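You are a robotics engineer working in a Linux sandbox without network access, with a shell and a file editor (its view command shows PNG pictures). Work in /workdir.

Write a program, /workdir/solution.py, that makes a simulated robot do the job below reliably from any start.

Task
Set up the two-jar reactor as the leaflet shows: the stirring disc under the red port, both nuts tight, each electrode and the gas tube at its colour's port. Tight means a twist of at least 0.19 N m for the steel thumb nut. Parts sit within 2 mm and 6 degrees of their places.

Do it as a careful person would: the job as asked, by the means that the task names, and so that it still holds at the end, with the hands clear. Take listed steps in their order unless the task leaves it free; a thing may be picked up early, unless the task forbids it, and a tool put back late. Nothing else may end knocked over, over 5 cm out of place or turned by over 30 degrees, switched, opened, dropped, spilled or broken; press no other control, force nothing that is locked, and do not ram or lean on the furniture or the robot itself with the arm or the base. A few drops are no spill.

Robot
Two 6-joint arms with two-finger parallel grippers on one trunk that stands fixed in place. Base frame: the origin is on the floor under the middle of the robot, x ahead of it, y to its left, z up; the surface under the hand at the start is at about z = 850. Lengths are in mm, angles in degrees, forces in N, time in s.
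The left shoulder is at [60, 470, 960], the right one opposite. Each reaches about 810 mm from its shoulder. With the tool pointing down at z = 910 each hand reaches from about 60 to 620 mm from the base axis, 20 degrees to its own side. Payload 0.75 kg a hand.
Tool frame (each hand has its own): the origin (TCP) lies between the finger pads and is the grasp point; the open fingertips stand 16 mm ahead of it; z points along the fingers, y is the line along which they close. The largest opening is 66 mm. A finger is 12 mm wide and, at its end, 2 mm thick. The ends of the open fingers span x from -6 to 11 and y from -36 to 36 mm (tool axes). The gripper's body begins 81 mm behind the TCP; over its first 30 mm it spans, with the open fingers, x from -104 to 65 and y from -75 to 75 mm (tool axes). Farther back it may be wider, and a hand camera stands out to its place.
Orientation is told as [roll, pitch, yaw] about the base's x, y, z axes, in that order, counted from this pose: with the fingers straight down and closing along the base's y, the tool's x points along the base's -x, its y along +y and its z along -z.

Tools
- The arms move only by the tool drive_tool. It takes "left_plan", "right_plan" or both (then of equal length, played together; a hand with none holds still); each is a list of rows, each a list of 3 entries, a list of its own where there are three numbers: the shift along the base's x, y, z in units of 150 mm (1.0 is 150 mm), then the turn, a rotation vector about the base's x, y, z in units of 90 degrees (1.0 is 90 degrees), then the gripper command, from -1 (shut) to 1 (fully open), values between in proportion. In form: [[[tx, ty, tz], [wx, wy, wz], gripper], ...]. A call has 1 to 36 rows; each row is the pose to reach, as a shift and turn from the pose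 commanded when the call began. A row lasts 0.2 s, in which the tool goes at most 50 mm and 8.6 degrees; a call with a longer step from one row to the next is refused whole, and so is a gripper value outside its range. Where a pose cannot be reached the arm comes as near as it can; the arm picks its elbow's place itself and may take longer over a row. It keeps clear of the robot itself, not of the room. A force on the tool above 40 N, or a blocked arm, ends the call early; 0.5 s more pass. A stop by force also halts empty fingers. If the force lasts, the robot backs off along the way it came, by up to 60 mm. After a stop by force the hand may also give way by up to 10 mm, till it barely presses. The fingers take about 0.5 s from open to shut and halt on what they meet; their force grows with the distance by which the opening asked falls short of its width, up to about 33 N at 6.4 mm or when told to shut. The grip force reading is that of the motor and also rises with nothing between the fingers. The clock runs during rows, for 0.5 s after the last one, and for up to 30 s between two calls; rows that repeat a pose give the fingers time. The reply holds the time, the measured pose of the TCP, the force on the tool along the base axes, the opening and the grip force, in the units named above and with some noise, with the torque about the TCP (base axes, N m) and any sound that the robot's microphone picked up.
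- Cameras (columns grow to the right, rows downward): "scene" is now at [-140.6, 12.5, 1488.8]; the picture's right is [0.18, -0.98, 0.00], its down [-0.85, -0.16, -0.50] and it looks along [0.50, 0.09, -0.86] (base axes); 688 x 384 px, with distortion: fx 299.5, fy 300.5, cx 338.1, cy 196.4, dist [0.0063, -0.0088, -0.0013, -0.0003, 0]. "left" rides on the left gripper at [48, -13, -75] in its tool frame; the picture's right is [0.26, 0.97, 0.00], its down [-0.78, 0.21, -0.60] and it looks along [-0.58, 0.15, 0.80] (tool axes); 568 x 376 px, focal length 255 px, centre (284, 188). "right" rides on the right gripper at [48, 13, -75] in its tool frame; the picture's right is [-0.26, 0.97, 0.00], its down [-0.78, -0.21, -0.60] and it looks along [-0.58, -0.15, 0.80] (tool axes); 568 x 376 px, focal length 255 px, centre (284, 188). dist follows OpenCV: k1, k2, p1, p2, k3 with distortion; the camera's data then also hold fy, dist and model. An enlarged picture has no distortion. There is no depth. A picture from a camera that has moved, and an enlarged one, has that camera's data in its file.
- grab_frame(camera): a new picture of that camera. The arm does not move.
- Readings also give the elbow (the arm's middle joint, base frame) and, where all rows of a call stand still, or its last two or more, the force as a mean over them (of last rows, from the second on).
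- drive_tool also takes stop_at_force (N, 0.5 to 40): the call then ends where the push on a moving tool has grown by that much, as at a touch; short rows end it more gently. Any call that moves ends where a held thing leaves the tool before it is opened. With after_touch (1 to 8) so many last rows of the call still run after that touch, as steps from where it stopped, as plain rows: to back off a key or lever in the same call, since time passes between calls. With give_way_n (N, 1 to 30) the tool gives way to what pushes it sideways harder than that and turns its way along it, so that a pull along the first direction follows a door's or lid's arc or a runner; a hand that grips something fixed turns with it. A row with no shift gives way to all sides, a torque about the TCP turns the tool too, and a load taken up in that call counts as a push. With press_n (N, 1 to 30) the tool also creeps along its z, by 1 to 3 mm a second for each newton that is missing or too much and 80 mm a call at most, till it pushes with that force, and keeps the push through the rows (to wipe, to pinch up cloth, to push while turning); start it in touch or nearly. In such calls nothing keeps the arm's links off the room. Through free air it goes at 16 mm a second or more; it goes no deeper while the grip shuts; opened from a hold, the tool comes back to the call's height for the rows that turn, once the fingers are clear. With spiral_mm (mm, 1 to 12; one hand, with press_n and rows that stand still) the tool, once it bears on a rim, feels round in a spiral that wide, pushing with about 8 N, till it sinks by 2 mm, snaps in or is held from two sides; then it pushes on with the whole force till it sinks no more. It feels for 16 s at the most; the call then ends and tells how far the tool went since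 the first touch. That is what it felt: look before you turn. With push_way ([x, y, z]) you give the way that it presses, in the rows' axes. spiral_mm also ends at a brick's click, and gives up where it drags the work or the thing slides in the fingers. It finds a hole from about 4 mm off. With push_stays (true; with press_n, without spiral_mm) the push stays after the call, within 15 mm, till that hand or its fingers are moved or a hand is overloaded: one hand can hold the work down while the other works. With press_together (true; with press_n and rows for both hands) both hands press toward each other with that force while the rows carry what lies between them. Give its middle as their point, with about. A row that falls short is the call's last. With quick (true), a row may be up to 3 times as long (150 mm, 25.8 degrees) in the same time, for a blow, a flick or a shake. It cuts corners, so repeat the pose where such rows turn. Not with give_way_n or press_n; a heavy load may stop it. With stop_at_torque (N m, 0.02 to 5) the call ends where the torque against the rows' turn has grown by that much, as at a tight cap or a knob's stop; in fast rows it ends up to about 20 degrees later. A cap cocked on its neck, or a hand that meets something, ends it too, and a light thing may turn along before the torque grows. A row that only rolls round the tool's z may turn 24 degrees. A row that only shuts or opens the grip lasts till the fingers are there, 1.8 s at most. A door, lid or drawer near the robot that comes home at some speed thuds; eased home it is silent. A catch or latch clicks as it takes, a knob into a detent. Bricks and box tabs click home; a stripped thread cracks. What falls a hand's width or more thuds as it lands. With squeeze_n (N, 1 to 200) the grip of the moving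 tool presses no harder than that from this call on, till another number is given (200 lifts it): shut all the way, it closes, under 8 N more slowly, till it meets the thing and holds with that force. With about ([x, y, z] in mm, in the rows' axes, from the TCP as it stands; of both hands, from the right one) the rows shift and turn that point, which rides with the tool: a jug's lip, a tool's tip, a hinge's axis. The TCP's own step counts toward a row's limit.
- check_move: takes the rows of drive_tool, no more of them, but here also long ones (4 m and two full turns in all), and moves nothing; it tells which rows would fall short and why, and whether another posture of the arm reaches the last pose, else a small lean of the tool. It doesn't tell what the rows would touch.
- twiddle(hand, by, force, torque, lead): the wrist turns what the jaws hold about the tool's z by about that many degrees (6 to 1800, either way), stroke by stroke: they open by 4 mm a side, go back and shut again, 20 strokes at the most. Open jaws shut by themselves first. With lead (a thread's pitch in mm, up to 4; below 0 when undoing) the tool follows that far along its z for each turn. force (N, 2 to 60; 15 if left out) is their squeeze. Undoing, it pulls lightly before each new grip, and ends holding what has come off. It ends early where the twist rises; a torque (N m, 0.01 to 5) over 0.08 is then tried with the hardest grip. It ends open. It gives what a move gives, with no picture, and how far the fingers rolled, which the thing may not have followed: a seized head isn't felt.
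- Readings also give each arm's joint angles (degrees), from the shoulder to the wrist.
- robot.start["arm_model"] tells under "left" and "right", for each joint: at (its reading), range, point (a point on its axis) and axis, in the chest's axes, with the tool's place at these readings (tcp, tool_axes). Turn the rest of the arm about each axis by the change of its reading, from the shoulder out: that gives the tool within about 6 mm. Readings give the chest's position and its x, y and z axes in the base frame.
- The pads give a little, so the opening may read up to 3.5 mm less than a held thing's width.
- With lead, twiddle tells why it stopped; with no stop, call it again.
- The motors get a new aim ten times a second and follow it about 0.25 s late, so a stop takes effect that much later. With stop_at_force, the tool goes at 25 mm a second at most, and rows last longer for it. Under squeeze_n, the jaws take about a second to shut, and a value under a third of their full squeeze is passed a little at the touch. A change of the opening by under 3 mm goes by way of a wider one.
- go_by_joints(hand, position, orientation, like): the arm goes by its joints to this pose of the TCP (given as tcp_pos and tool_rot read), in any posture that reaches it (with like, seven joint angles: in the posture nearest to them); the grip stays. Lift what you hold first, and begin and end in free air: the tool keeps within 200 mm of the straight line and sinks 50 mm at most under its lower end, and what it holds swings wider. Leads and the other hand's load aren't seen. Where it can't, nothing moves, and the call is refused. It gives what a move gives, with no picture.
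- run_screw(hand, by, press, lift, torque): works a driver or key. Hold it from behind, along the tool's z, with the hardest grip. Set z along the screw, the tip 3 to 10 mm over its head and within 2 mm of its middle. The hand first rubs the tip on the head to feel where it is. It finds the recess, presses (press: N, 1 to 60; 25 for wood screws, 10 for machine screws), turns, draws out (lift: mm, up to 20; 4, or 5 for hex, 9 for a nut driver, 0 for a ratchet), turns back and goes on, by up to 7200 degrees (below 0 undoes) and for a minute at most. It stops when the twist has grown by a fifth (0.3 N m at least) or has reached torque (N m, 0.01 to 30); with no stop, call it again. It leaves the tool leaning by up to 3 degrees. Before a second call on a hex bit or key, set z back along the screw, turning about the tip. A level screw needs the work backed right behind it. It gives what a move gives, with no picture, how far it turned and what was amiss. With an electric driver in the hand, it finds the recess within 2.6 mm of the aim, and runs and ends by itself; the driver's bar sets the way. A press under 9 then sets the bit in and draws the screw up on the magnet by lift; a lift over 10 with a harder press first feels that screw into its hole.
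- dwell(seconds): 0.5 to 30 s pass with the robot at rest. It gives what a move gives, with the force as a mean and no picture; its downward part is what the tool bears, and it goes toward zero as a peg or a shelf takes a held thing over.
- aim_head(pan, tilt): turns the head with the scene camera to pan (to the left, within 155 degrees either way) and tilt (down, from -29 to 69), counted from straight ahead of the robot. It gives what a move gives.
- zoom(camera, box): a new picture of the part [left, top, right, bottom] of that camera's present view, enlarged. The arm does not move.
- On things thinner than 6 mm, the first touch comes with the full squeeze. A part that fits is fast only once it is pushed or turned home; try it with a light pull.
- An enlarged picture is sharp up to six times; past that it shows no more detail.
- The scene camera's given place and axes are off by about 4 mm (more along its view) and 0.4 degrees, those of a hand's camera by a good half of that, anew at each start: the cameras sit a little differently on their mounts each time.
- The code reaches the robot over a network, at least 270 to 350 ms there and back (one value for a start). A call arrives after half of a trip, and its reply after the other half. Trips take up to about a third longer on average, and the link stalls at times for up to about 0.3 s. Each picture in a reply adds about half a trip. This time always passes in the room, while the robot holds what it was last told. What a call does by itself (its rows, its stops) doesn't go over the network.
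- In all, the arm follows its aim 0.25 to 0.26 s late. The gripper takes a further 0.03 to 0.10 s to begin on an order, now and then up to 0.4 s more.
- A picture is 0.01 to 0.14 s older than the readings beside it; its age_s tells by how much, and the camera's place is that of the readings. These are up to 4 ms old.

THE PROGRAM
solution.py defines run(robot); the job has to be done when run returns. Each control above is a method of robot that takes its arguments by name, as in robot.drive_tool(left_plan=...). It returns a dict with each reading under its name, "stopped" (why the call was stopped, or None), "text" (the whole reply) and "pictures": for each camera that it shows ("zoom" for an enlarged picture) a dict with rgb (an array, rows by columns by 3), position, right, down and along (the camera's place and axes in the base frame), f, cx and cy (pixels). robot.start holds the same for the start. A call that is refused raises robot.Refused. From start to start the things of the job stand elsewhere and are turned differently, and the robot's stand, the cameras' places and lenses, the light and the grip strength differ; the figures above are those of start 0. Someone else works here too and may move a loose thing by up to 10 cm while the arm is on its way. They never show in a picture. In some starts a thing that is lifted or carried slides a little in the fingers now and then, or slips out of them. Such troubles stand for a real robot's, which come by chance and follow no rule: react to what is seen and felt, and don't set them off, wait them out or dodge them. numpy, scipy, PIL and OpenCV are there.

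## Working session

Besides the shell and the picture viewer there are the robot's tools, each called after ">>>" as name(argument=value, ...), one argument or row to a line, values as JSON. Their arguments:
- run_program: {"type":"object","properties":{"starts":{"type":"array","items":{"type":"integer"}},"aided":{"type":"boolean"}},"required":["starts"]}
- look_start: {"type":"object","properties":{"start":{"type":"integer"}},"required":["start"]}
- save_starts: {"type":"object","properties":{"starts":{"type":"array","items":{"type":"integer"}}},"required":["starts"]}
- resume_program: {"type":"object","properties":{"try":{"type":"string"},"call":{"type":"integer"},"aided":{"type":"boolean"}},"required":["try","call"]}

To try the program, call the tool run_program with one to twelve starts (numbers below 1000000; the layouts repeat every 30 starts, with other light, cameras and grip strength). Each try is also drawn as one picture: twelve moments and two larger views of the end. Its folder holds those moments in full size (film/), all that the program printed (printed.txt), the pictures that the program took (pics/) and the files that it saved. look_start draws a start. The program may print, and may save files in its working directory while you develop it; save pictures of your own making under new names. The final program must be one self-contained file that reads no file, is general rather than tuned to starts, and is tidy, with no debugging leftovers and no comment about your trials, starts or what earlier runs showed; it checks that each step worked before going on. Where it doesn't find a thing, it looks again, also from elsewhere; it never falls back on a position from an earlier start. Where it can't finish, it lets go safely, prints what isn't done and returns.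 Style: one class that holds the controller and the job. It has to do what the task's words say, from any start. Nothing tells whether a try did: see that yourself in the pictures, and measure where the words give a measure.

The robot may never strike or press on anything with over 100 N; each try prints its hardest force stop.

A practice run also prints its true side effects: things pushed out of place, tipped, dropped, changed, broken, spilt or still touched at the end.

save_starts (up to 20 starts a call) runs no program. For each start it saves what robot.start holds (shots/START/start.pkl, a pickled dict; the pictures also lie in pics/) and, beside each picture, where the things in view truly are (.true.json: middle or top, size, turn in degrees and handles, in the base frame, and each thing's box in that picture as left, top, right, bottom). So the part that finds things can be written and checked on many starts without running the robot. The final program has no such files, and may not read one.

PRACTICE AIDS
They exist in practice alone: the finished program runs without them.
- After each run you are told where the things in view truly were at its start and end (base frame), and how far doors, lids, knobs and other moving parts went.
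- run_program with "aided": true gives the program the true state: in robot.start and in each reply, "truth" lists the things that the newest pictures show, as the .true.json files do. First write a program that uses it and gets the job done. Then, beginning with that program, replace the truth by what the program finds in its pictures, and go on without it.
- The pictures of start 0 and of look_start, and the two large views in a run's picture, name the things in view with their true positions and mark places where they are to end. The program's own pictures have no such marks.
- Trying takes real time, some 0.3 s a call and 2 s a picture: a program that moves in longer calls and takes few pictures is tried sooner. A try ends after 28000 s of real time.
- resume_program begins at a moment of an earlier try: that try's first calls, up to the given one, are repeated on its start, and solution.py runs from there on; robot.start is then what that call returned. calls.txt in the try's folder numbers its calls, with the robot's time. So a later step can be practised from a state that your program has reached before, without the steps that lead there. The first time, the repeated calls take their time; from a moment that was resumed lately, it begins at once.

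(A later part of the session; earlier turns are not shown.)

```bash
cd /workdir && cat src/d_robot.py
```

```text
# ---------------------------------------------------------------- the robot at work

class Trouble(Exception):
    """A step didn't go as it should."""


class Reactor:
    """Drives the two arms through the steps of the leaflet."""

    def __init__(self, robot):
        self.robot = robot
        self.reply = robot.start
        self.arms = [self.new_arm(name) for name in SIDES]
        self.board = body('board', BOARD)
        self.stand = body('stand', STAND)
        self.shades = [body('rack', RACK_SHADE), body('leaflet', LEAFLET, LEAFLET_POSE)]
        self.ground = np.full(CELLS, TABLE, np.float32)
        self.mapped = None, None
        self.unknown = [body('unknown', [block((-100, -400, 0), (130, 480, 135))])]
        self.loose = []
        self.placed = []
        self.todo = list(STEPS)
        self.spots = self.likely = self.wish = None
        self.lost_at = np.full(2, np.inf)
        self.unrest = 0
        self.dice = np.random.default_rng(0)
        self.note(robot.start)
        for arm in self.arms:
            picture = robot.start['pictures'][arm.name]
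            arm.aim = arm.read
            arm.told_mount = inv(shift(*arm.shoulder) @ arm.read) @ told_pose(picture)

    def new_arm(self, name):
        start = self.robot.start
        shoulder = np.add(start['chest position'], start['arm_model'][name]['point'][1])
        return Record(name=name, side=SIDES[name], shoulder=shoulder, base=None, read=None,
                      errors=np.zeros(39), cov=np.diag(ERROR_SIZES ** 2), seen_at=np.zeros(6),
                      mount=camera_mount(SIDES[name]), tip=np.eye(4), opening=WIDEST,
                      width=WIDEST, force=np.zeros(3), lag=np.zeros(6), held=None, parked=False,
                      calibrated=False)

    # ------------------------------------------------------------ readings and the arms' model

    def note(self, reply):
        self.reply = reply
        for arm in self.arms:
            turn = Rotation.from_euler('xyz', reply[arm.name + '_tool_rot'], degrees=True)
            place = reply[arm.name + '_tcp_pos'] - arm.shoulder
            arm.read = framed(turn.as_matrix() @ DOWN[:3, :3], place)
            arm.width = reply[arm.name + '_grip_width']
            arm.force = np.array(reply[arm.name + '_wrist_force'])
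            arm.twist = -arm.read[:3, Z] @ reply[arm.name + '_wrist_torque']
        return reply

    def tool(self, arm, joints=None):
        """Where the tool truly is in the work frame, now or at these joint readings."""
        joints = inverse(arm.read) if joints is None else joints
        return arm.base @ forward(joints, arm.errors)[0] @ arm.tip

    def rough_joints(self, arm, tools):
        return inverse(inv(arm.base @ shift(*arm.errors[SHIFTS][:3])) @ tools) - arm.errors[OFFSETS]

    def joints_for(self, arm, tool):
        """The joint readings at which the tool truly has this pose."""
        joints = self.rough_joints(arm, tool)
        goal = inv(arm.base) @ tool @ inv(arm.tip)
        scale = np.array([1, 1, 1, 200, 200, 200])
        for _ in range(6):
            pose, slopes = forward(joints, arm.errors)
            J = slopes[:, OFFSETS] * scale[:, None]
            joints = joints + np.linalg.solve(J.T @ J + 30 * np.eye(6),
                                              J.T @ (gap(goal, pose) * scale))
        return joints

    def reading_for(self, arm, tool):
        return forward(self.joints_for(arm, tool))[0]

    # ------------------------------------------------------------ moving

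    def drive(self, arm, steps, **options):
        """One call with a row for each step, a shift and a turn from the pose last commanded."""
        rows = [[list(step[:3] / 150), list(step[3:] / (90 * DEG)), 2 * arm.opening / WIDEST - 1]
                for step in steps]
        self.note(self.robot.drive_tool(**{arm.name + '_plan': rows}, **options))
        arm.aim = arm.read if self.reply['stopped'] else nudged(arm.aim, steps[-1])
        return self.reply['stopped']

    def send(self, arm, path, rest=0, eager=10, **options):
        """Drives through poses as the arm reads them; tells why it was stopped, if it was.

        A joint trails its command by FRICTION_LAG, so one that turns round gets that much extra,
        the sooner the more eager the move is.
        """
        path = list(path) + [path[-1]] * rest
        while path:
            joints = start = inverse(arm.read)
            steps, lag = [], arm.lag
            for pose in path[:36]:
                if steps and norm(gap(pose, arm.read)[3:]) > 120 * DEG:
                    break
                lag = np.clip(lag + eager * (inverse(pose) - joints), -FRICTION_LAG, FRICTION_LAG)
                joints = inverse(pose)
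                steps.append(gap(forward(joints + lag - arm.lag)[0], arm.read))
            del path[:len(steps)]
            stopped = self.drive(arm, steps, **options)
            end = inverse(arm.read)
            short = np.where(abs(end - start) > .5 * DEG, 0, joints - end)
            arm.lag = np.clip(lag + short, -FRICTION_LAG, FRICTION_LAG)
            if stopped:
                return stopped
            if path:
                path = stepped(straight(arm.read, path[0]), 30) + path[1:]
        return None

    def glide(self, arm, goal, pace=25, **options):
        """Moves the tool straight to goal, by pace mm a row at the most."""
        path = stepped(straight(arm.read, self.reading_for(arm, goal)), pace)
        return self.send(arm, path, **options)

    def settle(self, arm, goal, across=1., along=1.5, tries=5, pace=12):
        """Glides to goal again and again, till friction has left the tool near enough to it."""
        for _ in range(tries):
            miss = gap(goal, self.tool(arm))
            if norm(miss[:2]) < across and abs(miss[Z]) < along and norm(miss[3:]) < 1.5 * DEG:
                return True
            if self.glide(arm, goal, pace, eager=10 if norm(miss[:3]) > 3 else .7):
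                break
        return False

    def grip(self, arm, opening, **options):
        arm.opening = float(np.clip(opening, 0, WIDEST))
        self.drive(arm, [np.zeros(6)] * 2, **options)

    def terrain(self, without=None, things=None):
        """The height map of the things as they stand, or of those given."""
        things = things or [self.stand, *self.unknown, *self.loose, *self.placed]
        things = [b for b in things if b is not without]
        key = [b.pose.round(1).tolist() for b in things]
        if key != self.mapped[0]:
            self.mapped = key, widened(piled(self.ground, things))
        return self.mapped[1]

    def strain(self, arm, tools):
        """How ill the arm takes these tool poses: 0 at ease, infinite out of reach."""
        joints = self.rough_joints(arm, tools)
        low, high = JOINT_RANGE
        spare = np.minimum(joints - low, high - joints) / DEG
        spare[..., 2] -= np.maximum(-arm.errors[2], 0) / DEG
        cost = (np.maximum(1 - spare / [20, 15, 25, 90, 30, 40], 0) ** 2) @ [9, 9, 12, 9, 12, 9]
        return np.where(spare.min(-1) < 0, np.inf, cost)

    def posture_cost(self, arm, tools, opening, terrain, tight=False):
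        """Strain and lack of room at each of these tool poses; in a tight spot any room will do."""
        cost = self.strain(arm, tools)
        possible = np.isfinite(cost)
        points, wish = hand_points(opening)
        points = carry(tools[possible], points)
        share = (clearance(terrain, points, .6 * (wish - 4)) / wish).min(-1, initial=1)
        lack = np.where(share < .3, np.inf, 80 * (1 - share) ** 2)
        if tight:
            room = clearance(terrain, points).min(-1, initial=9)
            lack = np.minimum(lack, np.where(room < 0, np.inf, 160 - 12 * room))
        cost[possible] += lack
        return cost

    def climb(self, arm, tool, height):
        """The way from a pose up to a height, drawn in where the arm's reach demands it."""
        wrist = point(tool, z=-LINKS[5, Z]) - arm.base[:3, 3]
        reach = max(norm(wrist), EASY_REACH)

        def way(t):
            rise = t * max(height - tool[Z, 3], 0)
            excess = norm(wrist[:2]) - max(reach ** 2 - (wrist[Z] + rise) ** 2, 0) ** .5
            return shift(*-max(excess, 0) * unit(wrist[:2]), rise) @ tool
        return way

    def climbing_room(self, arm, tool, height, points, terrain):
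        """The least room of the points where that way leaves the vertical."""
        tools = np.array(list(map(self.climb(arm, tool, height), np.linspace(0, 1, 16))))
        tools = tools[norm(tools[:, :2, 3] - tool[:2, 3], axis=1) > 1]
        return clearance(terrain, carry(tools, points)).min(initial=MARGINS[-1])

    def travel(self, arm, goal, pace=35):
        """Takes the tool to goal over everything that stands in the way."""
        if arm.parked:
            for other in self.arms:
                if other is not arm:
                    self.park(other)
        arm.parked = False
        terrain = self.terrain()
        points = hand_points(max(arm.opening, arm.width))[0]
        if arm.held:
            points = np.r_[points, carry(arm.held.pose, skin(arm.held.solids, 8))]

        def room(tools):
            spots = carry(np.array(tools), points)
            return sum(clearance(terrain, spots, below).min() for below in (0, 8, 20))

        start = self.tool(arm)
        if arm.opening > arm.width + 3 and room([start]) < 9:
            opening, arm.opening = arm.opening, arm.width
            self.glide(arm, self.climb(arm, start, start[Z, 3] + 35)(1))
            start, arm.opening = self.tool(arm), opening
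        wanted = min(room([start]), room([goal]))
        best = None
        for height in np.arange(min(start[Z, 3], goal[Z, 3]), 360, 20):
            up, down = self.climb(arm, start, height), self.climb(arm, goal, height)
            first, last = self.joints_for(arm, up(1)), self.joints_for(arm, down(1))
            swing = np.linspace(first, last, 3 + int(abs(last - first).max() / .06))
            tools = [self.tool(arm, q) for q in swing]
            length = norm(np.diff([t[:3, 3] for t in tools], axis=0), axis=1).sum()
            lack = (3 * MARGINS[-1] if length > 60 else wanted) - room(tools)
            if best is None or lack < best[0]:
                best = lack, up, first, last, down
            if lack <= 0:
                break
        _, up, first, last, down = best
        path = (stepped(lambda t: self.reading_for(arm, up(t)), pace, 0)
                + stepped(lambda t: forward(first + t * (last - first))[0], pace)
                + stepped(lambda t: self.reading_for(arm, down(1 - t)), pace * .7, 0))
        stopped = self.send(arm, path)
        if stopped:
            raise Trouble('the %s arm was stopped on its way' % arm.name)

    def park(self, arm, ahead=270, out=30):
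        """Takes the hand up and out to its own side."""
        if not arm.parked:
            self.travel(arm, arm.base @ shift(ahead, out * arm.side, 210) @ DOWN)
            arm.parked = True

    # ------------------------------------------------------------ looking

    def picture(self, arm, points=None, margin=0):
        """A view of the hand's camera; with points, enlarged to them and a margin round them."""
        if points is None:
            picture = self.robot.grab_frame(camera=arm.name)['pictures'][arm.name]
            arm.read = shift(*-arm.shoulder) @ told_pose(picture) @ inv(arm.told_mount)
        else:
            whole = view_of(self.robot.start['pictures'][arm.name], self.tool(arm) @ arm.mount)
            size = np.array(whole.rgb.shape[1::-1])
            pixels = project(whole, carry(shift(*point(compass(4), margin).T), points))
            pixels = np.clip(pixels.reshape(-1, 2), 0, size)
            half = size * np.clip(((np.ptp(pixels, axis=0) + 14) / size).max(), 1 / 6, 1) / 2
            middle = np.clip((pixels.min(0) + pixels.max(0)) / 2, half, size - half)
            box = np.clip(np.r_[middle - half, middle + half], 0, np.r_[size, size])
            picture = self.robot.zoom(camera=arm.name, box=box.tolist())['pictures']['zoom']
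        return self.aimed(arm, view_of(picture, None))

    def aimed(self, arm, view):
        """The view with its pose and its covers set from where the hand now is."""
        tool = self.tool(arm)
        view.pose = tool @ arm.mount
        view.covers = [body('fingers', finger_covers(arm.width), tool)]
        return view

    def landmarks(self):
        return [self.board, self.stand] + [b for b in self.placed if b.name == 'lid']

    def things(self, *without):
        """The things that can't be seen through."""
        every = [self.board, self.stand, *self.shades, *self.loose, *self.placed]
        return [b for b in every if b.name != 'jar' and not any(b is w for w in without)]

    def look(self, arm):
        """Takes a picture and calibrates the arm by the board and the stand in it."""
        view = self.picture(arm)
        joints = inverse(arm.read)
        keep = np.ones(39)
        keep[REMAINDER] = np.exp(-norm(joints - arm.seen_at) / .5)
        arm.errors = arm.errors * keep
        arm.cov = arm.cov * np.outer(keep, keep) + np.diag((1 - keep ** 2) * ERROR_SIZES ** 2)
        arm.seen_at = joints

        view = self.aimed(arm, view)
        pose, slopes = forward(joints, arm.errors)
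        pose = arm.base @ pose
        expected = slopes @ arm.cov @ slopes.T
        marks = self.landmarks()
        others = self.things(*marks) + (moved([arm.held], self.tool(arm)) if arm.held else [])
        found = search([view], marks, pose[:3, 3], expected, others)
        view.found = found
        if found.count > 40 and found.score > (.5 if arm.calibrated else .62):
            arm.calibrated = True
            seen = inv(arm.base) @ inv(motion(found.step, pose[:3, 3])) @ pose
            before = arm.errors
            for _ in range(3):
                pose, slopes = forward(joints, arm.errors)
                gain = arm.cov @ slopes.T @ inv(slopes @ arm.cov @ slopes.T)
                arm.errors = before + gain @ (gap(seen, pose) + slopes @ (arm.errors - before))
            gained = np.eye(39) - gain @ slopes
            arm.cov = gained @ arm.cov @ gained.T + gain @ found.cov @ gain.T
        return self.aimed(arm, view)

    def find_fingers(self, arm, views):
        """Learns from views with the fingers open where the fingertips lie from the camera."""
        nominal = camera_mount(arm.side)
        views = [Record(**{**vars(view), 'pose': nominal, 'covers': []}) for view in views]
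        fingers = [body('fingers', finger_edges(arm.width))]
        found = search(views, fingers, nominal[:3, 3], spread(2.2, .15))
        arm.tip = motion(found.step, nominal[:3, 3])
        arm.mount = inv(arm.tip) @ nominal
        self.trace('fingers', found)
        return found.score > .6

    def vantage(self, arm, target, distance, like=DOWN):
        """A free tool pose, turned much like like, that points at target from that far."""
        yaws, tilts = np.meshgrid(np.arange(-180, 180, 15) * DEG, np.arange(-40, 61, 10) * DEG)
        turns = np.r_[[framed(like[:3, :3], (0, 0, 0))],
                      spin(Z, yaws.ravel()) @ spin(Y, -tilts.ravel()) @ DOWN]
        unlike = Rotation.from_matrix(turns[:, :3, :3] @ like[:3, :3].T).magnitude() / DEG
        terrain, things = self.terrain(), self.things()
        options = []
        for farther in (0, 30, 70):
            tools = shift(*target) @ turns @ shift(z=-distance - farther)
            cost = self.posture_cost(arm, shift(z=-8) @ tools, WIDEST, terrain)
            cost += unlike / 4 + (lean(turns @ DOWN) / 15) ** 2 + farther / 8
            options += [(c, tool) for c, tool in zip(cost, tools) if np.isfinite(c)]
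        options.sort(key=lambda option: option[0])
        for _, tool in options[:150]:
            eye = (tool @ arm.mount)[:3, 3]
            if not hidden(things, eye, np.array([target + 22 * unit(eye - target)]))[0]:
                return tool
        if not options:
            raise Trouble('the %s hand has no place to look from' % arm.name)
        return options[0][1]

    def find_stand(self):
        """Sets the work frame from the scene camera, with the hands out of its way."""
        for arm in self.arms:
            arm.base = shift(*arm.shoulder - [350, 0, MAT_HEIGHT])
            self.glide(arm, self.climb(arm, self.tool(arm), 300)(1), 30)
        height, width = self.robot.start['pictures']['scene']['rgb'].shape[:2]
        for ahead, out in ((270, 30), (200, 200), (300, -120)):
            for arm in self.arms:
                arm.parked = False
                self.park(arm, ahead, out)
            picture = self.robot.zoom(camera='scene', box=[0, 0, width, height])['pictures']['zoom']
            view = view_of(picture, told_pose(picture))
            origin, score = board_place(view, [self.board, self.stand], self.shades)
            self.trace('board', origin, score)
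            if score > .25:
                break
        else:
            raise Trouble('the set-up board is not in view')
        for arm in self.arms:
            arm.base = shift(*arm.shoulder - origin)
        bases = [body('base', [tube(105, -110, -50), tube(70, -50, 60)], arm.base)
                 for arm in self.arms]
        self.ground = piled(self.ground, [self.board, self.shades[1], *bases])
        self.spots = np.r_[free_ground(self.terrain(things=[self.stand]), 16, 6),
                           grid((30, 110), (-370, -150), 16, RACK_TOP)] + 12 * UP
        self.likely = np.exp(-np.maximum(past_mat(self.spots)[0], 0) / 70)
        self.wish = self.likely.copy()

    def calibrate(self, arm):
        """Shows the stand to the hand's camera from several sides."""
        views = []
        for x, y in ((0, 50), (-55, 130), (40, 250), (60, 60), (-40, 0), (0, 120), (0, -40)):
            self.travel(arm, self.vantage(arm, np.array([x, y * arm.side, 0.]), 200))
            views.append(self.scan(arm))
            if len(views) > 2 and arm.calibrated and self.find_fingers(arm, views):
                return
        raise Trouble('the %s hand does not see the stand' % arm.name)

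    # ------------------------------------------------------------ finding the parts

    def missing(self, name):
        """Whether fewer of these parts are known than are still needed."""
        return sum(s.name == name for s in self.todo) > sum(b.name == name for b in self.loose)

    def recognise(self, arm, thing, doubt):
        """Takes an enlarged picture of a thing and, if it is there, corrects its pose."""
        view = self.picture(arm, extent(thing), 2 * doubt)
        others = self.things(thing)
        found = matched(view, thing, others, doubt)
        if any(b is thing for b in self.loose):
            found.good = confirms(thing.name, found)
        else:
            found.good = convincing(view, thing.name, found, others)
        if found.good:
            thing.pose = found.pose
        self.trace('see_' + thing.name, view, [part(thing.name, found.pose)], found, found.good, found.pose, getattr(thing, 'share', ''))
        return found

    def vacant(self, name, spots):
        """At which spots such a part could stand without running into one that is known."""
        free = np.ones(spots.shape[:-1], bool)
        for b in self.loose:
            if b.name not in LONG_PARTS:
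                least = (GRIPS[b.name].width + GRIPS[name].width * (name != 'lid')) / 2 - 4
                free &= norm(spots[..., :2] - middle(b)[:2], axis=-1) > least
        return free

    def guesses(self, view, name, lying):
        """Where the view may show such a part, apart from the things that are known."""
        spots = np.empty((0, 3)) if lying else np.reshape(SLOTS.get(name, []), (-1, 3))
        if lying or name not in (*PORTS, 'bridge'):
            terrain = self.terrain(things=[self.stand, *self.loose, *self.placed])
            room = 0 if name == 'lid' else .3 * GRIPS[name].width
            spots = np.r_[spots, free_ground(terrain, 2 if room < 10 else 3, room)]
        spots = spots[self.vacant(name, spots)]
        return hints(view, name, spots, resting_poses(name, lying), self.things())

    def scan(self, arm, fallen=False):
        """Takes a picture, and a closer one of each place where it may show a missing part."""
        view = self.look(arm)
        if arm.calibrated:
            for name, look in LOOKS.items():
                for lying in (False, True) if fallen and look.lying else (False,):
                    for guess in self.guesses(view, name, lying) if self.missing(name) else ():
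                        if (self.missing(name) and self.recognise(arm, guess, 3).good
                                and self.vacant(name, middle(guess))):
                            self.loose.append(guess)
            self.wish[in_sight(view, self.spots, self.things())] *= .25
        return view

    def outlooks(self):
        """Poses of the hands over the table, the spots that each one shows, and its ease."""
        turns = spin(Z, np.arange(-90, 91, 45)[:, None] * DEG) @ spin(Y, np.array([15, -5, -30]) * DEG)
        places = shift(*grid((-140, 221), (-480, 541), 60, 195).T)
        tools = (places[:, None, None] @ turns @ DOWN).reshape(-1, 4, 4)
        terrain, things = self.terrain(), self.things()
        options = []
        for arm in self.arms:
            view = view_of(self.robot.start['pictures'][arm.name], None)
            costs = self.posture_cost(arm, shift(z=-10) @ tools, WIDEST, terrain)
            for tool, cost in zip(tools[costs < 8], costs[costs < 8]):
                view.pose = tool @ arm.mount
                view.covers = [body('fingers', finger_covers(WIDEST), tool)]
                options.append((arm, tool, in_sight(view, self.spots, things), 1 - cost / 30))
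        return map(np.array, zip(*options))

    def look_for(self, names, fallen=True):
        """Looks from one place after another, where most is yet unseen, till the parts are found."""
        if not any(map(self.missing, names)):
            return
        arms, tools, shown, ease = self.outlooks()
        rarity = (shown.sum(0) + 5.) ** -.5
        for count in range(24):
            if count == 5:
                fallen, self.wish = True, self.wish + self.likely / 2
            busy = np.array([.6 if arm.parked else 1 for arm in arms])
            k = (shown @ (self.wish * rarity) * ease * busy).argmax()
            ease[k] = 0
            arms[k].opening = WIDEST
            self.travel(arms[k], tools[k])
            self.scan(arms[k], fallen)
            if not any(map(self.missing, names)):
                return

    def forget(self, thing):
        """Notes that a thing isn't where it was, so that it is looked for round there first."""
        self.loose = [b for b in self.loose if b is not thing]
        self.lost_at = middle(thing)[:2]
        apart = norm(self.spots[:, :2] - self.lost_at, axis=1)
        self.wish = np.exp(-apart / 60) + .02 * self.likely
```

```bash
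cd /workdir && sed -n 1,290p src/e_handling.py
```

```text
    # ------------------------------------------------------------ planning

    def easiest(self, arm, tools, lift, costs, points, terrain):
        """The least cost of these tool poses, with the way up from them, and its index."""
        options = [(np.inf, 0)]
        for k in np.argsort(costs)[:3]:
            if costs[k] < min(options)[0]:
                room = self.climbing_room(arm, lift @ tools[k], 330, points, terrain)
                if room >= 0:
                    options.append((costs[k] + np.interp(room, [0, 1.5, 9], [90, 35, 0]), k))
        return min(options)

    def plan(self, thing, steps, terrain=None, tight=False):
        """The easiest way to take a thing and to lower it into the seat of one of the steps."""
        name, depth = thing.name, steps[0].depth
        terrain = terrain or self.terrain(without=thing)
        count = {'lid': 1, 'bridge': 2}.get(name, 24)
        turns = compass(72 if tight else count)
        seats = np.concatenate([step.seat @ compass(count) for step in steps])
        extras = np.repeat([step.cost for step in steps], count)
        extras = extras + self.unrest * self.dice.random(len(extras))
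        low = shift(z=depth + 5 if name == 'disc' and depth else 0)
        lift, hover = shift(z=rise(thing)), shift(z=depth + HOVER)
        opening = min(GRIPS[name].width + (7 if tight else 10), WIDEST)
        best = Record(cost=np.inf)
        for hold in holds(name, tight):
            picks, places = thing.pose @ turns @ hold.pose, self.stand.pose @ seats @ hold.pose
            points = np.r_[hand_points(opening)[0], carry(inv(hold.pose), skin(thing.solids, 8))]
            for arm in self.arms:
                cost = hold.cost + 4 * max(hold.tilt - steps[0].tilt, 0)
                if cost + extras.min() >= best.cost:
                    continue
                costs = (self.posture_cost(arm, picks, opening, terrain, tight)
                         + self.strain(arm, lift @ picks) / 2)
                costs[cost + extras.min() + costs >= best.cost] = np.inf
                taking, i = self.easiest(arm, picks, lift, costs, points, terrain)
                if taking == np.inf:
                    continue
                costs = (self.posture_cost(arm, low @ places, opening - 4, terrain)
                         + self.strain(arm, hover @ places) + extras)
                giving, j = self.easiest(arm, places, hover, costs, points, terrain)
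                if cost + taking + giving < best.cost:
                    best = Record(arm=arm, thing=thing, cost=cost + taking + giving, hold=hold,
                                  turn=turns[i], seat=seats[j], depth=depth, opening=opening)
        return best

    def scene_at(self, step):
        """The things as they will stand when a step comes."""
        before = self.todo[:[s is step for s in self.todo].index(True)]
        gone = {s.name for s in before} - {step.name}
        return ([self.stand, *self.placed] + [b for b in self.loose if b.name not in gone]
                + [part(s.name, self.stand.pose @ s.seat) for s in before])

    def detour(self, thing, step):
        """The easiest way to a place from which the thing is easily taken for its step."""
        now, later = self.terrain(thing), self.terrain(thing, self.scene_at(step))
        if thing.name == 'lid':
            spots = [place('lid', inv(self.stand.pose) @ shift(LID_CLEAR_X, thing.pose[Y, 3]), 0)]
        elif thing.name in ELECTRODES:
            spots = [place(thing.name, LID_SEAT @ shift(*PORTS['blue'], LID_TOP - 72), 72)]
        elif thing.name in SLOTS and thing.name != 'bushing':
            spots = []
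        else:
            poses = [shift(*spot) for spot in SPARE_SPOTS]
            spots = [place(thing.name, inv(self.stand.pose) @ pose, 0) for pose in poses
                     if clearance(now, carry(shift(z=1) @ pose, skin(thing.solids, 8))).min() > 8]
        for spot in spots:
            spot.cost = self.plan(part(thing.name, self.stand.pose @ spot.seat), [step], later).cost
        spots = sorted(spots, key=lambda spot: spot.cost)[:8]
        if not spots or spots[0].cost > 2 * AWKWARD:
            return Record(cost=np.inf)
        way = self.plan(thing, spots, now)
        if way.cost > spots[0].cost + AWKWARD and thing.name in ('nut', 'bushing'):
            way = min(way, self.plan(thing, spots, now, True), key=lambda way: way.cost)
        return way

    # ------------------------------------------------------------ picking

    def examine(self, arm, thing, like):
        """Looks at a thing from close by and corrects its pose."""
        arm.opening = WIDEST
        long = thing.name in LONG_PARTS
        for distance, doubt in ((70, 3), (120, 6)):
            self.travel(arm, self.vantage(arm, top_of(thing), distance + 40 * long, like))
            self.look(arm)
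            if self.recognise(arm, thing, doubt + 3 * long).good:
                return
        self.forget(thing)
        raise Trouble('the %s is not where it was' % thing.name)

    def take(self, way):
        """Grips a thing and lifts it free."""
        arm, thing, g = way.arm, way.thing, GRIPS[way.thing.name]
        self.trace('plan', thing.name, arm.name, way.hold.tilt, way.cost, thing.pose, way.seat, way.hold.sway)
        on_thing = way.turn @ way.hold.pose
        self.examine(arm, thing, thing.pose @ on_thing)
        over = overhang(thing, thing.pose @ on_thing) + 5
        arm.opening = way.opening
        self.travel(arm, shift(z=over + 8) @ thing.pose @ on_thing)
        seen = self.recognise(arm, thing, 1.5)
        if seen.count > 25 and seen.score < .6 * LOOKS[thing.name].match:
            self.forget(thing)
            raise Trouble('the %s has gone from under the hand' % thing.name)
        goal = thing.pose @ on_thing
        self.settle(arm, shift(z=over) @ goal, 1.5, 4)
        self.glide(arm, shift(z=3) @ goal, 8)
        self.settle(arm, goal, 1.2, 1., 6)
        self.grip(arm, 0)
        self.trace('grip', gap(self.tool(arm), goal), arm.width)
        if not fits(thing.name, arm.width):
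            self.grip(arm, way.opening)
            self.glide(arm, shift(z=over + 10) @ goal)
            self.forget(thing)
            raise Trouble('the fingers missed the ' + thing.name)
        held = inv(self.tool(arm)) @ thing.pose @ way.turn
        held[Y, 3] -= point(held, z=g.floor + g.depth)[Y]
        arm.held, arm.sway = part(thing.name, held), abs(way.hold.sway)
        arm.source = thing.pose @ way.turn, rise(thing) - 10 if stands_in_hole(thing) else 0
        self.loose = [b for b in self.loose if b is not thing]
        self.glide(arm, shift(z=rise(thing)) @ self.tool(arm), 8)
        if not fits(thing.name, arm.width):
            raise Trouble('the %s slipped out of the fingers' % thing.name)
        self.checkpoint()

    def pull_out(self):
        """Draws the lid away from the rack, with the shut fingertips hooked in its ports in turn."""
        for lid in [b for b in self.loose if b.name == 'lid' and b.pose[Z, 3] < 10] * 5:
            ports = carry(lid.pose, np.array([[*at, LID_TOP] for at in PORTS.values()]))
            ports = [min(end, key=lambda port: port[X]) for end in (ports[:2], ports[2:])]
            other, port = sorted(ports, key=lambda port: port[X])
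            pull = shift(max(LID_CLEAR_X - 16 - port[X], -45))
            if pull[X, 3] > -8:
                return
            yaws, tilts = np.meshgrid(np.arange(-30, 31, 10) * DEG, np.arange(25, 46, 5) * DEG)
            tools = (shift(*port) @ spin(Z, yaws.ravel()) @ spin(Y, -tilts.ravel()) @ DOWN
                     @ shift(1 - FINGER_EDGE, 0, -FINGER_TIP))
            terrain = self.terrain(without=lid)
            costs = [self.posture_cost(arm, tools, 0, terrain) + (abs(yaws) + tilts).ravel() * 5
                     + self.posture_cost(arm, pull @ tools, 0, terrain) for arm in self.arms]
            k, i = np.unravel_index(np.argmin(costs), np.shape(costs))
            arm, tool = self.arms[k], tools[i]
            self.trace('pull', arm.name, tool, costs[k][i], pull)
            if costs[k][i] == np.inf:
                return
            before = lid.pose
            self.examine(arm, lid, tool)
            tool = shift(*point(lid.pose @ inv(before), *port) - port) @ tool
            arm.opening = 0
            self.travel(arm, shift(z=12) @ tool)
            self.settle(arm, shift(z=2) @ tool, 1, 2, 3)
            self.send(arm, [arm.read] * 5, press_n=4, push_way=self.downward(arm))
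            tool = self.tool(arm)
            path = stepped(straight(arm.read, self.reading_for(arm, pull @ tool)), 4)
            self.send(arm, path, 1, press_n=4, push_way=self.downward(arm))
            drawn = gap(self.tool(arm), tool)[:3]
            self.glide(arm, shift(z=20) @ self.tool(arm), 8)
            swing = np.cross(port - other, drawn)[Z] / norm(port - other) ** 2
            lid.pose = motion([0, 0, 0, 0, 0, swing], other) @ lid.pose
            self.examine(arm, lid, tool)

    # ------------------------------------------------------------ placing

    def measure_held(self, arm):
        """Corrects the pose of the held part in the hand, where it may have slid."""
        tool = self.tool(arm)
        thing, = moved([arm.held], tool)
        view = self.picture(arm, extent(thing), 5)
        pivot = point(tool, PAD_MIDDLE, 0, 10)
        tries = []
        for slide, turn in ((1.5, 3), (5, 10), (4, 25)):
            cov = spread((slide, .4 + arm.sway / 20, slide), (1 + arm.sway / 2, turn, .7))
            tries.append(search([view], [thing], pivot, turned_spread(cov, tool), self.things()))
            found = tries[np.argmax([t.score / 1.15 ** k for k, t in enumerate(tries)])]
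            if len(tries) > 1 and found.score > .5:
                break
        thing.pose = motion(found.step, pivot) @ thing.pose
        self.trace('held', view, [thing], *tries)
        if found.score < .3:
            raise Trouble('the %s is not seen in the hand' % thing.name)
        arm.held.pose = inv(tool) @ thing.pose

    def peek(self, arm, over, marks):
        """A tool pose near over, and turned like it, from which the marks show past the part."""
        offsets = np.r_[grid((-90, 91), (-90, 91), 15), grid((-90, 91), (-90, 91), 15, 25)]
        view = view_of(self.robot.start['pictures'][arm.name], over @ arm.mount)
        spots = (marks - offsets[:, None]).reshape(-1, 3)
        covers = [body('fingers', finger_covers(arm.width), over), *moved([arm.held], over)]
        shown = in_frame(view, project(view, spots), 15) & ~hidden(covers, view.pose[:3, 3], spots)
        tools = shift(*offsets.T) @ over
        room = clearance(self.terrain(), carry(tools, extent(arm.held)), 8).min(1)
        costs = (self.posture_cost(arm, tools, arm.width, self.terrain()) + 100 * (room < 9)
                 + norm(offsets, axis=1) / 6 - 40 * shown.reshape(len(offsets), -1).mean(1))
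        return tools[costs.argmin()] if np.isfinite(costs.min()) else over

    def find_seat(self, arm, seat, marks):
        """The seat as this hand sees it, and a close view of it; follows the stand if it slid."""
        hosts = [self.stand] + [b for b in self.placed if b.name in ('lid', 'bushing')]
        others = self.things(*hosts) + (moved([arm.held], self.tool(arm)) if arm.held else [])
        centre = marks.mean(0)
        wide, close = self.look(arm), self.picture(arm, marks, 22)
        found = search([wide, close], hosts, centre, spread((2.5, 2.5, .4), (.15, .15, 1)), others)
        self.trace('host', close, moved(hosts, motion(found.step, centre)), found)
        if found.count < 30 or found.score < .4:
            return seat, close
        slide = motion(found.step * [1, 1, 0, 0, 0, 1], centre)
        if norm(found.step[:2]) + 100 * abs(found.step[5]) > 1.5:
            for thing in [self.stand, *self.placed]:
                thing.pose = slide @ thing.pose
        return shift(z=found.step[Z]) @ slide @ seat, close

    def line_up(self, arm, seat, depth):
        """Brings the held part over its seat; gives the seat as this hand sees it."""
        marks = carry(shift(z=depth) @ seat, mouth_marks(arm.held.name))
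        hover = shift(z=depth + HOVER)
        self.travel(arm, self.peek(arm, hover @ seat @ inv(arm.held.pose), marks), 30)
        self.measure_held(arm)
        seat = self.find_seat(arm, seat, marks)[0]
        self.travel(arm, hover @ seat @ inv(arm.held.pose), 20)
        return seat

    def downward(self, arm):
        """The true way down, in the axes of the readings."""
        lower = self.reading_for(arm, shift(z=-5) @ self.tool(arm))
        return unit(lower[:3, 3] - arm.read[:3, 3]).tolist()

    def miss(self, arm, seat):
        """How far the held part is from its seat."""
        return gap(self.tool(arm) @ arm.held.pose, seat)

    def sink(self, arm, seat, drop):
        """Lowers the held part by drop and steers it toward the axis of its seat."""
        step = self.miss(arm, seat) * [-.8, -.8, 0, 0, 0, -.8] - [0, 0, drop, 0, 0, 0]
        tool = self.tool(arm)
        return self.glide(arm, motion(step, (tool @ arm.held.pose)[:3, 3]) @ tool, 4, eager=0)

    def insert(self, arm, seat, mouths):
        """Lowers the held part into its seat, slowly at the heights where it enters an opening.

        Where it bears on a rim, it is lifted, measured anew and set down a little to one side.
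        """
        self.settle(arm, shift(z=mouths[0] + 9) @ seat @ inv(arm.held.pose), 1.2, 3, 3)
        heading = np.arctan2(*self.tool(arm)[1::-1, X])
        for peck in PECKS:
            aim = shift(*point(spin(Z, heading), *peck)) @ seat
            height, slack = self.miss(arm, seat)[Z], 0.
            for _ in range(40):
                mouth = max([m for m in mouths if m - 2.5 < height], default=-9)
                drop = np.clip(min(height - mouth - 6, height + 1), 2.2, 12)
                if self.sink(arm, aim, drop):
                    raise Trouble('the %s was stopped on its way in' % arm.held.name)
                before, height = height, self.miss(arm, seat)[Z]
                slack = slack + drop - (before - height) if before - height < .5 * drop else 0
                self.trace('down', self.miss(arm, aim), slack, arm.force)
                at_rim = min(abs(height - np.array(mouths))) < 2.5
                if height < -1.5 or slack > (4 if height < 1.5 else 6 if height < 3 or at_rim else 13):
                    break
            if arm.held.name == 'jar' and 3 < height < mouths[0] + 2:
                self.send(arm, [arm.read] * 2, press_n=4, spiral_mm=3, push_way=self.downward(arm))
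                height, slack = self.miss(arm, seat)[Z] - 1, 0
                self.trace('spiral', self.miss(arm, aim), self.reply['stopped'])
            self.drive(arm, [np.array([0, 0, max(slack - 1, 0), 0, 0, 0])])
            if height < 3:
                return
            self.settle(arm, shift(z=height + 8) @ aim @ inv(arm.held.pose), 3, 2.5, 3)
            self.trace('stall', height)
            self.measure_held(arm)
        raise Trouble('the %s does not go in' % arm.held.name)

    def drop_in(self, arm, seat, depth):
        """Lowers the disc into the jar as far as the fingers fit."""
        fingers = carry(inv(arm.held.pose), hand_points(GRIPS['disc'].width + 1.5)[0])
        dip = fingers[norm(fingers[:, :2], axis=1) > JAR_BORE - 1, Z].min() - 1
        goal = shift(z=depth - dip) @ seat @ inv(arm.held.pose)
        self.settle(arm, shift(z=dip) @ goal, 1, 3, 3)
        self.glide(arm, shift(z=4) @ goal, 6)
        self.settle(arm, goal, .6, 1.5, 6)
        self.trace('over', self.miss(arm, seat), arm.force, dip)
        self.release(arm, 1.5, dip + 12)

    def release(self, arm, play=8, clear=12):
        """Opens the fingers and lifts them off the part."""
        thing, = moved([arm.held], self.tool(arm))
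        self.grip(arm, GRIPS[thing.name].width + play)
        arm.held = None
        self.glide(arm, shift(z=overhang(thing, self.tool(arm)) + clear) @ self.tool(arm), 8)

    def set_down(self, arm, seat, depth):
        """Puts the held part into a seat of that depth, or on the ground; gives it as it is left."""
        name = arm.held.name
```

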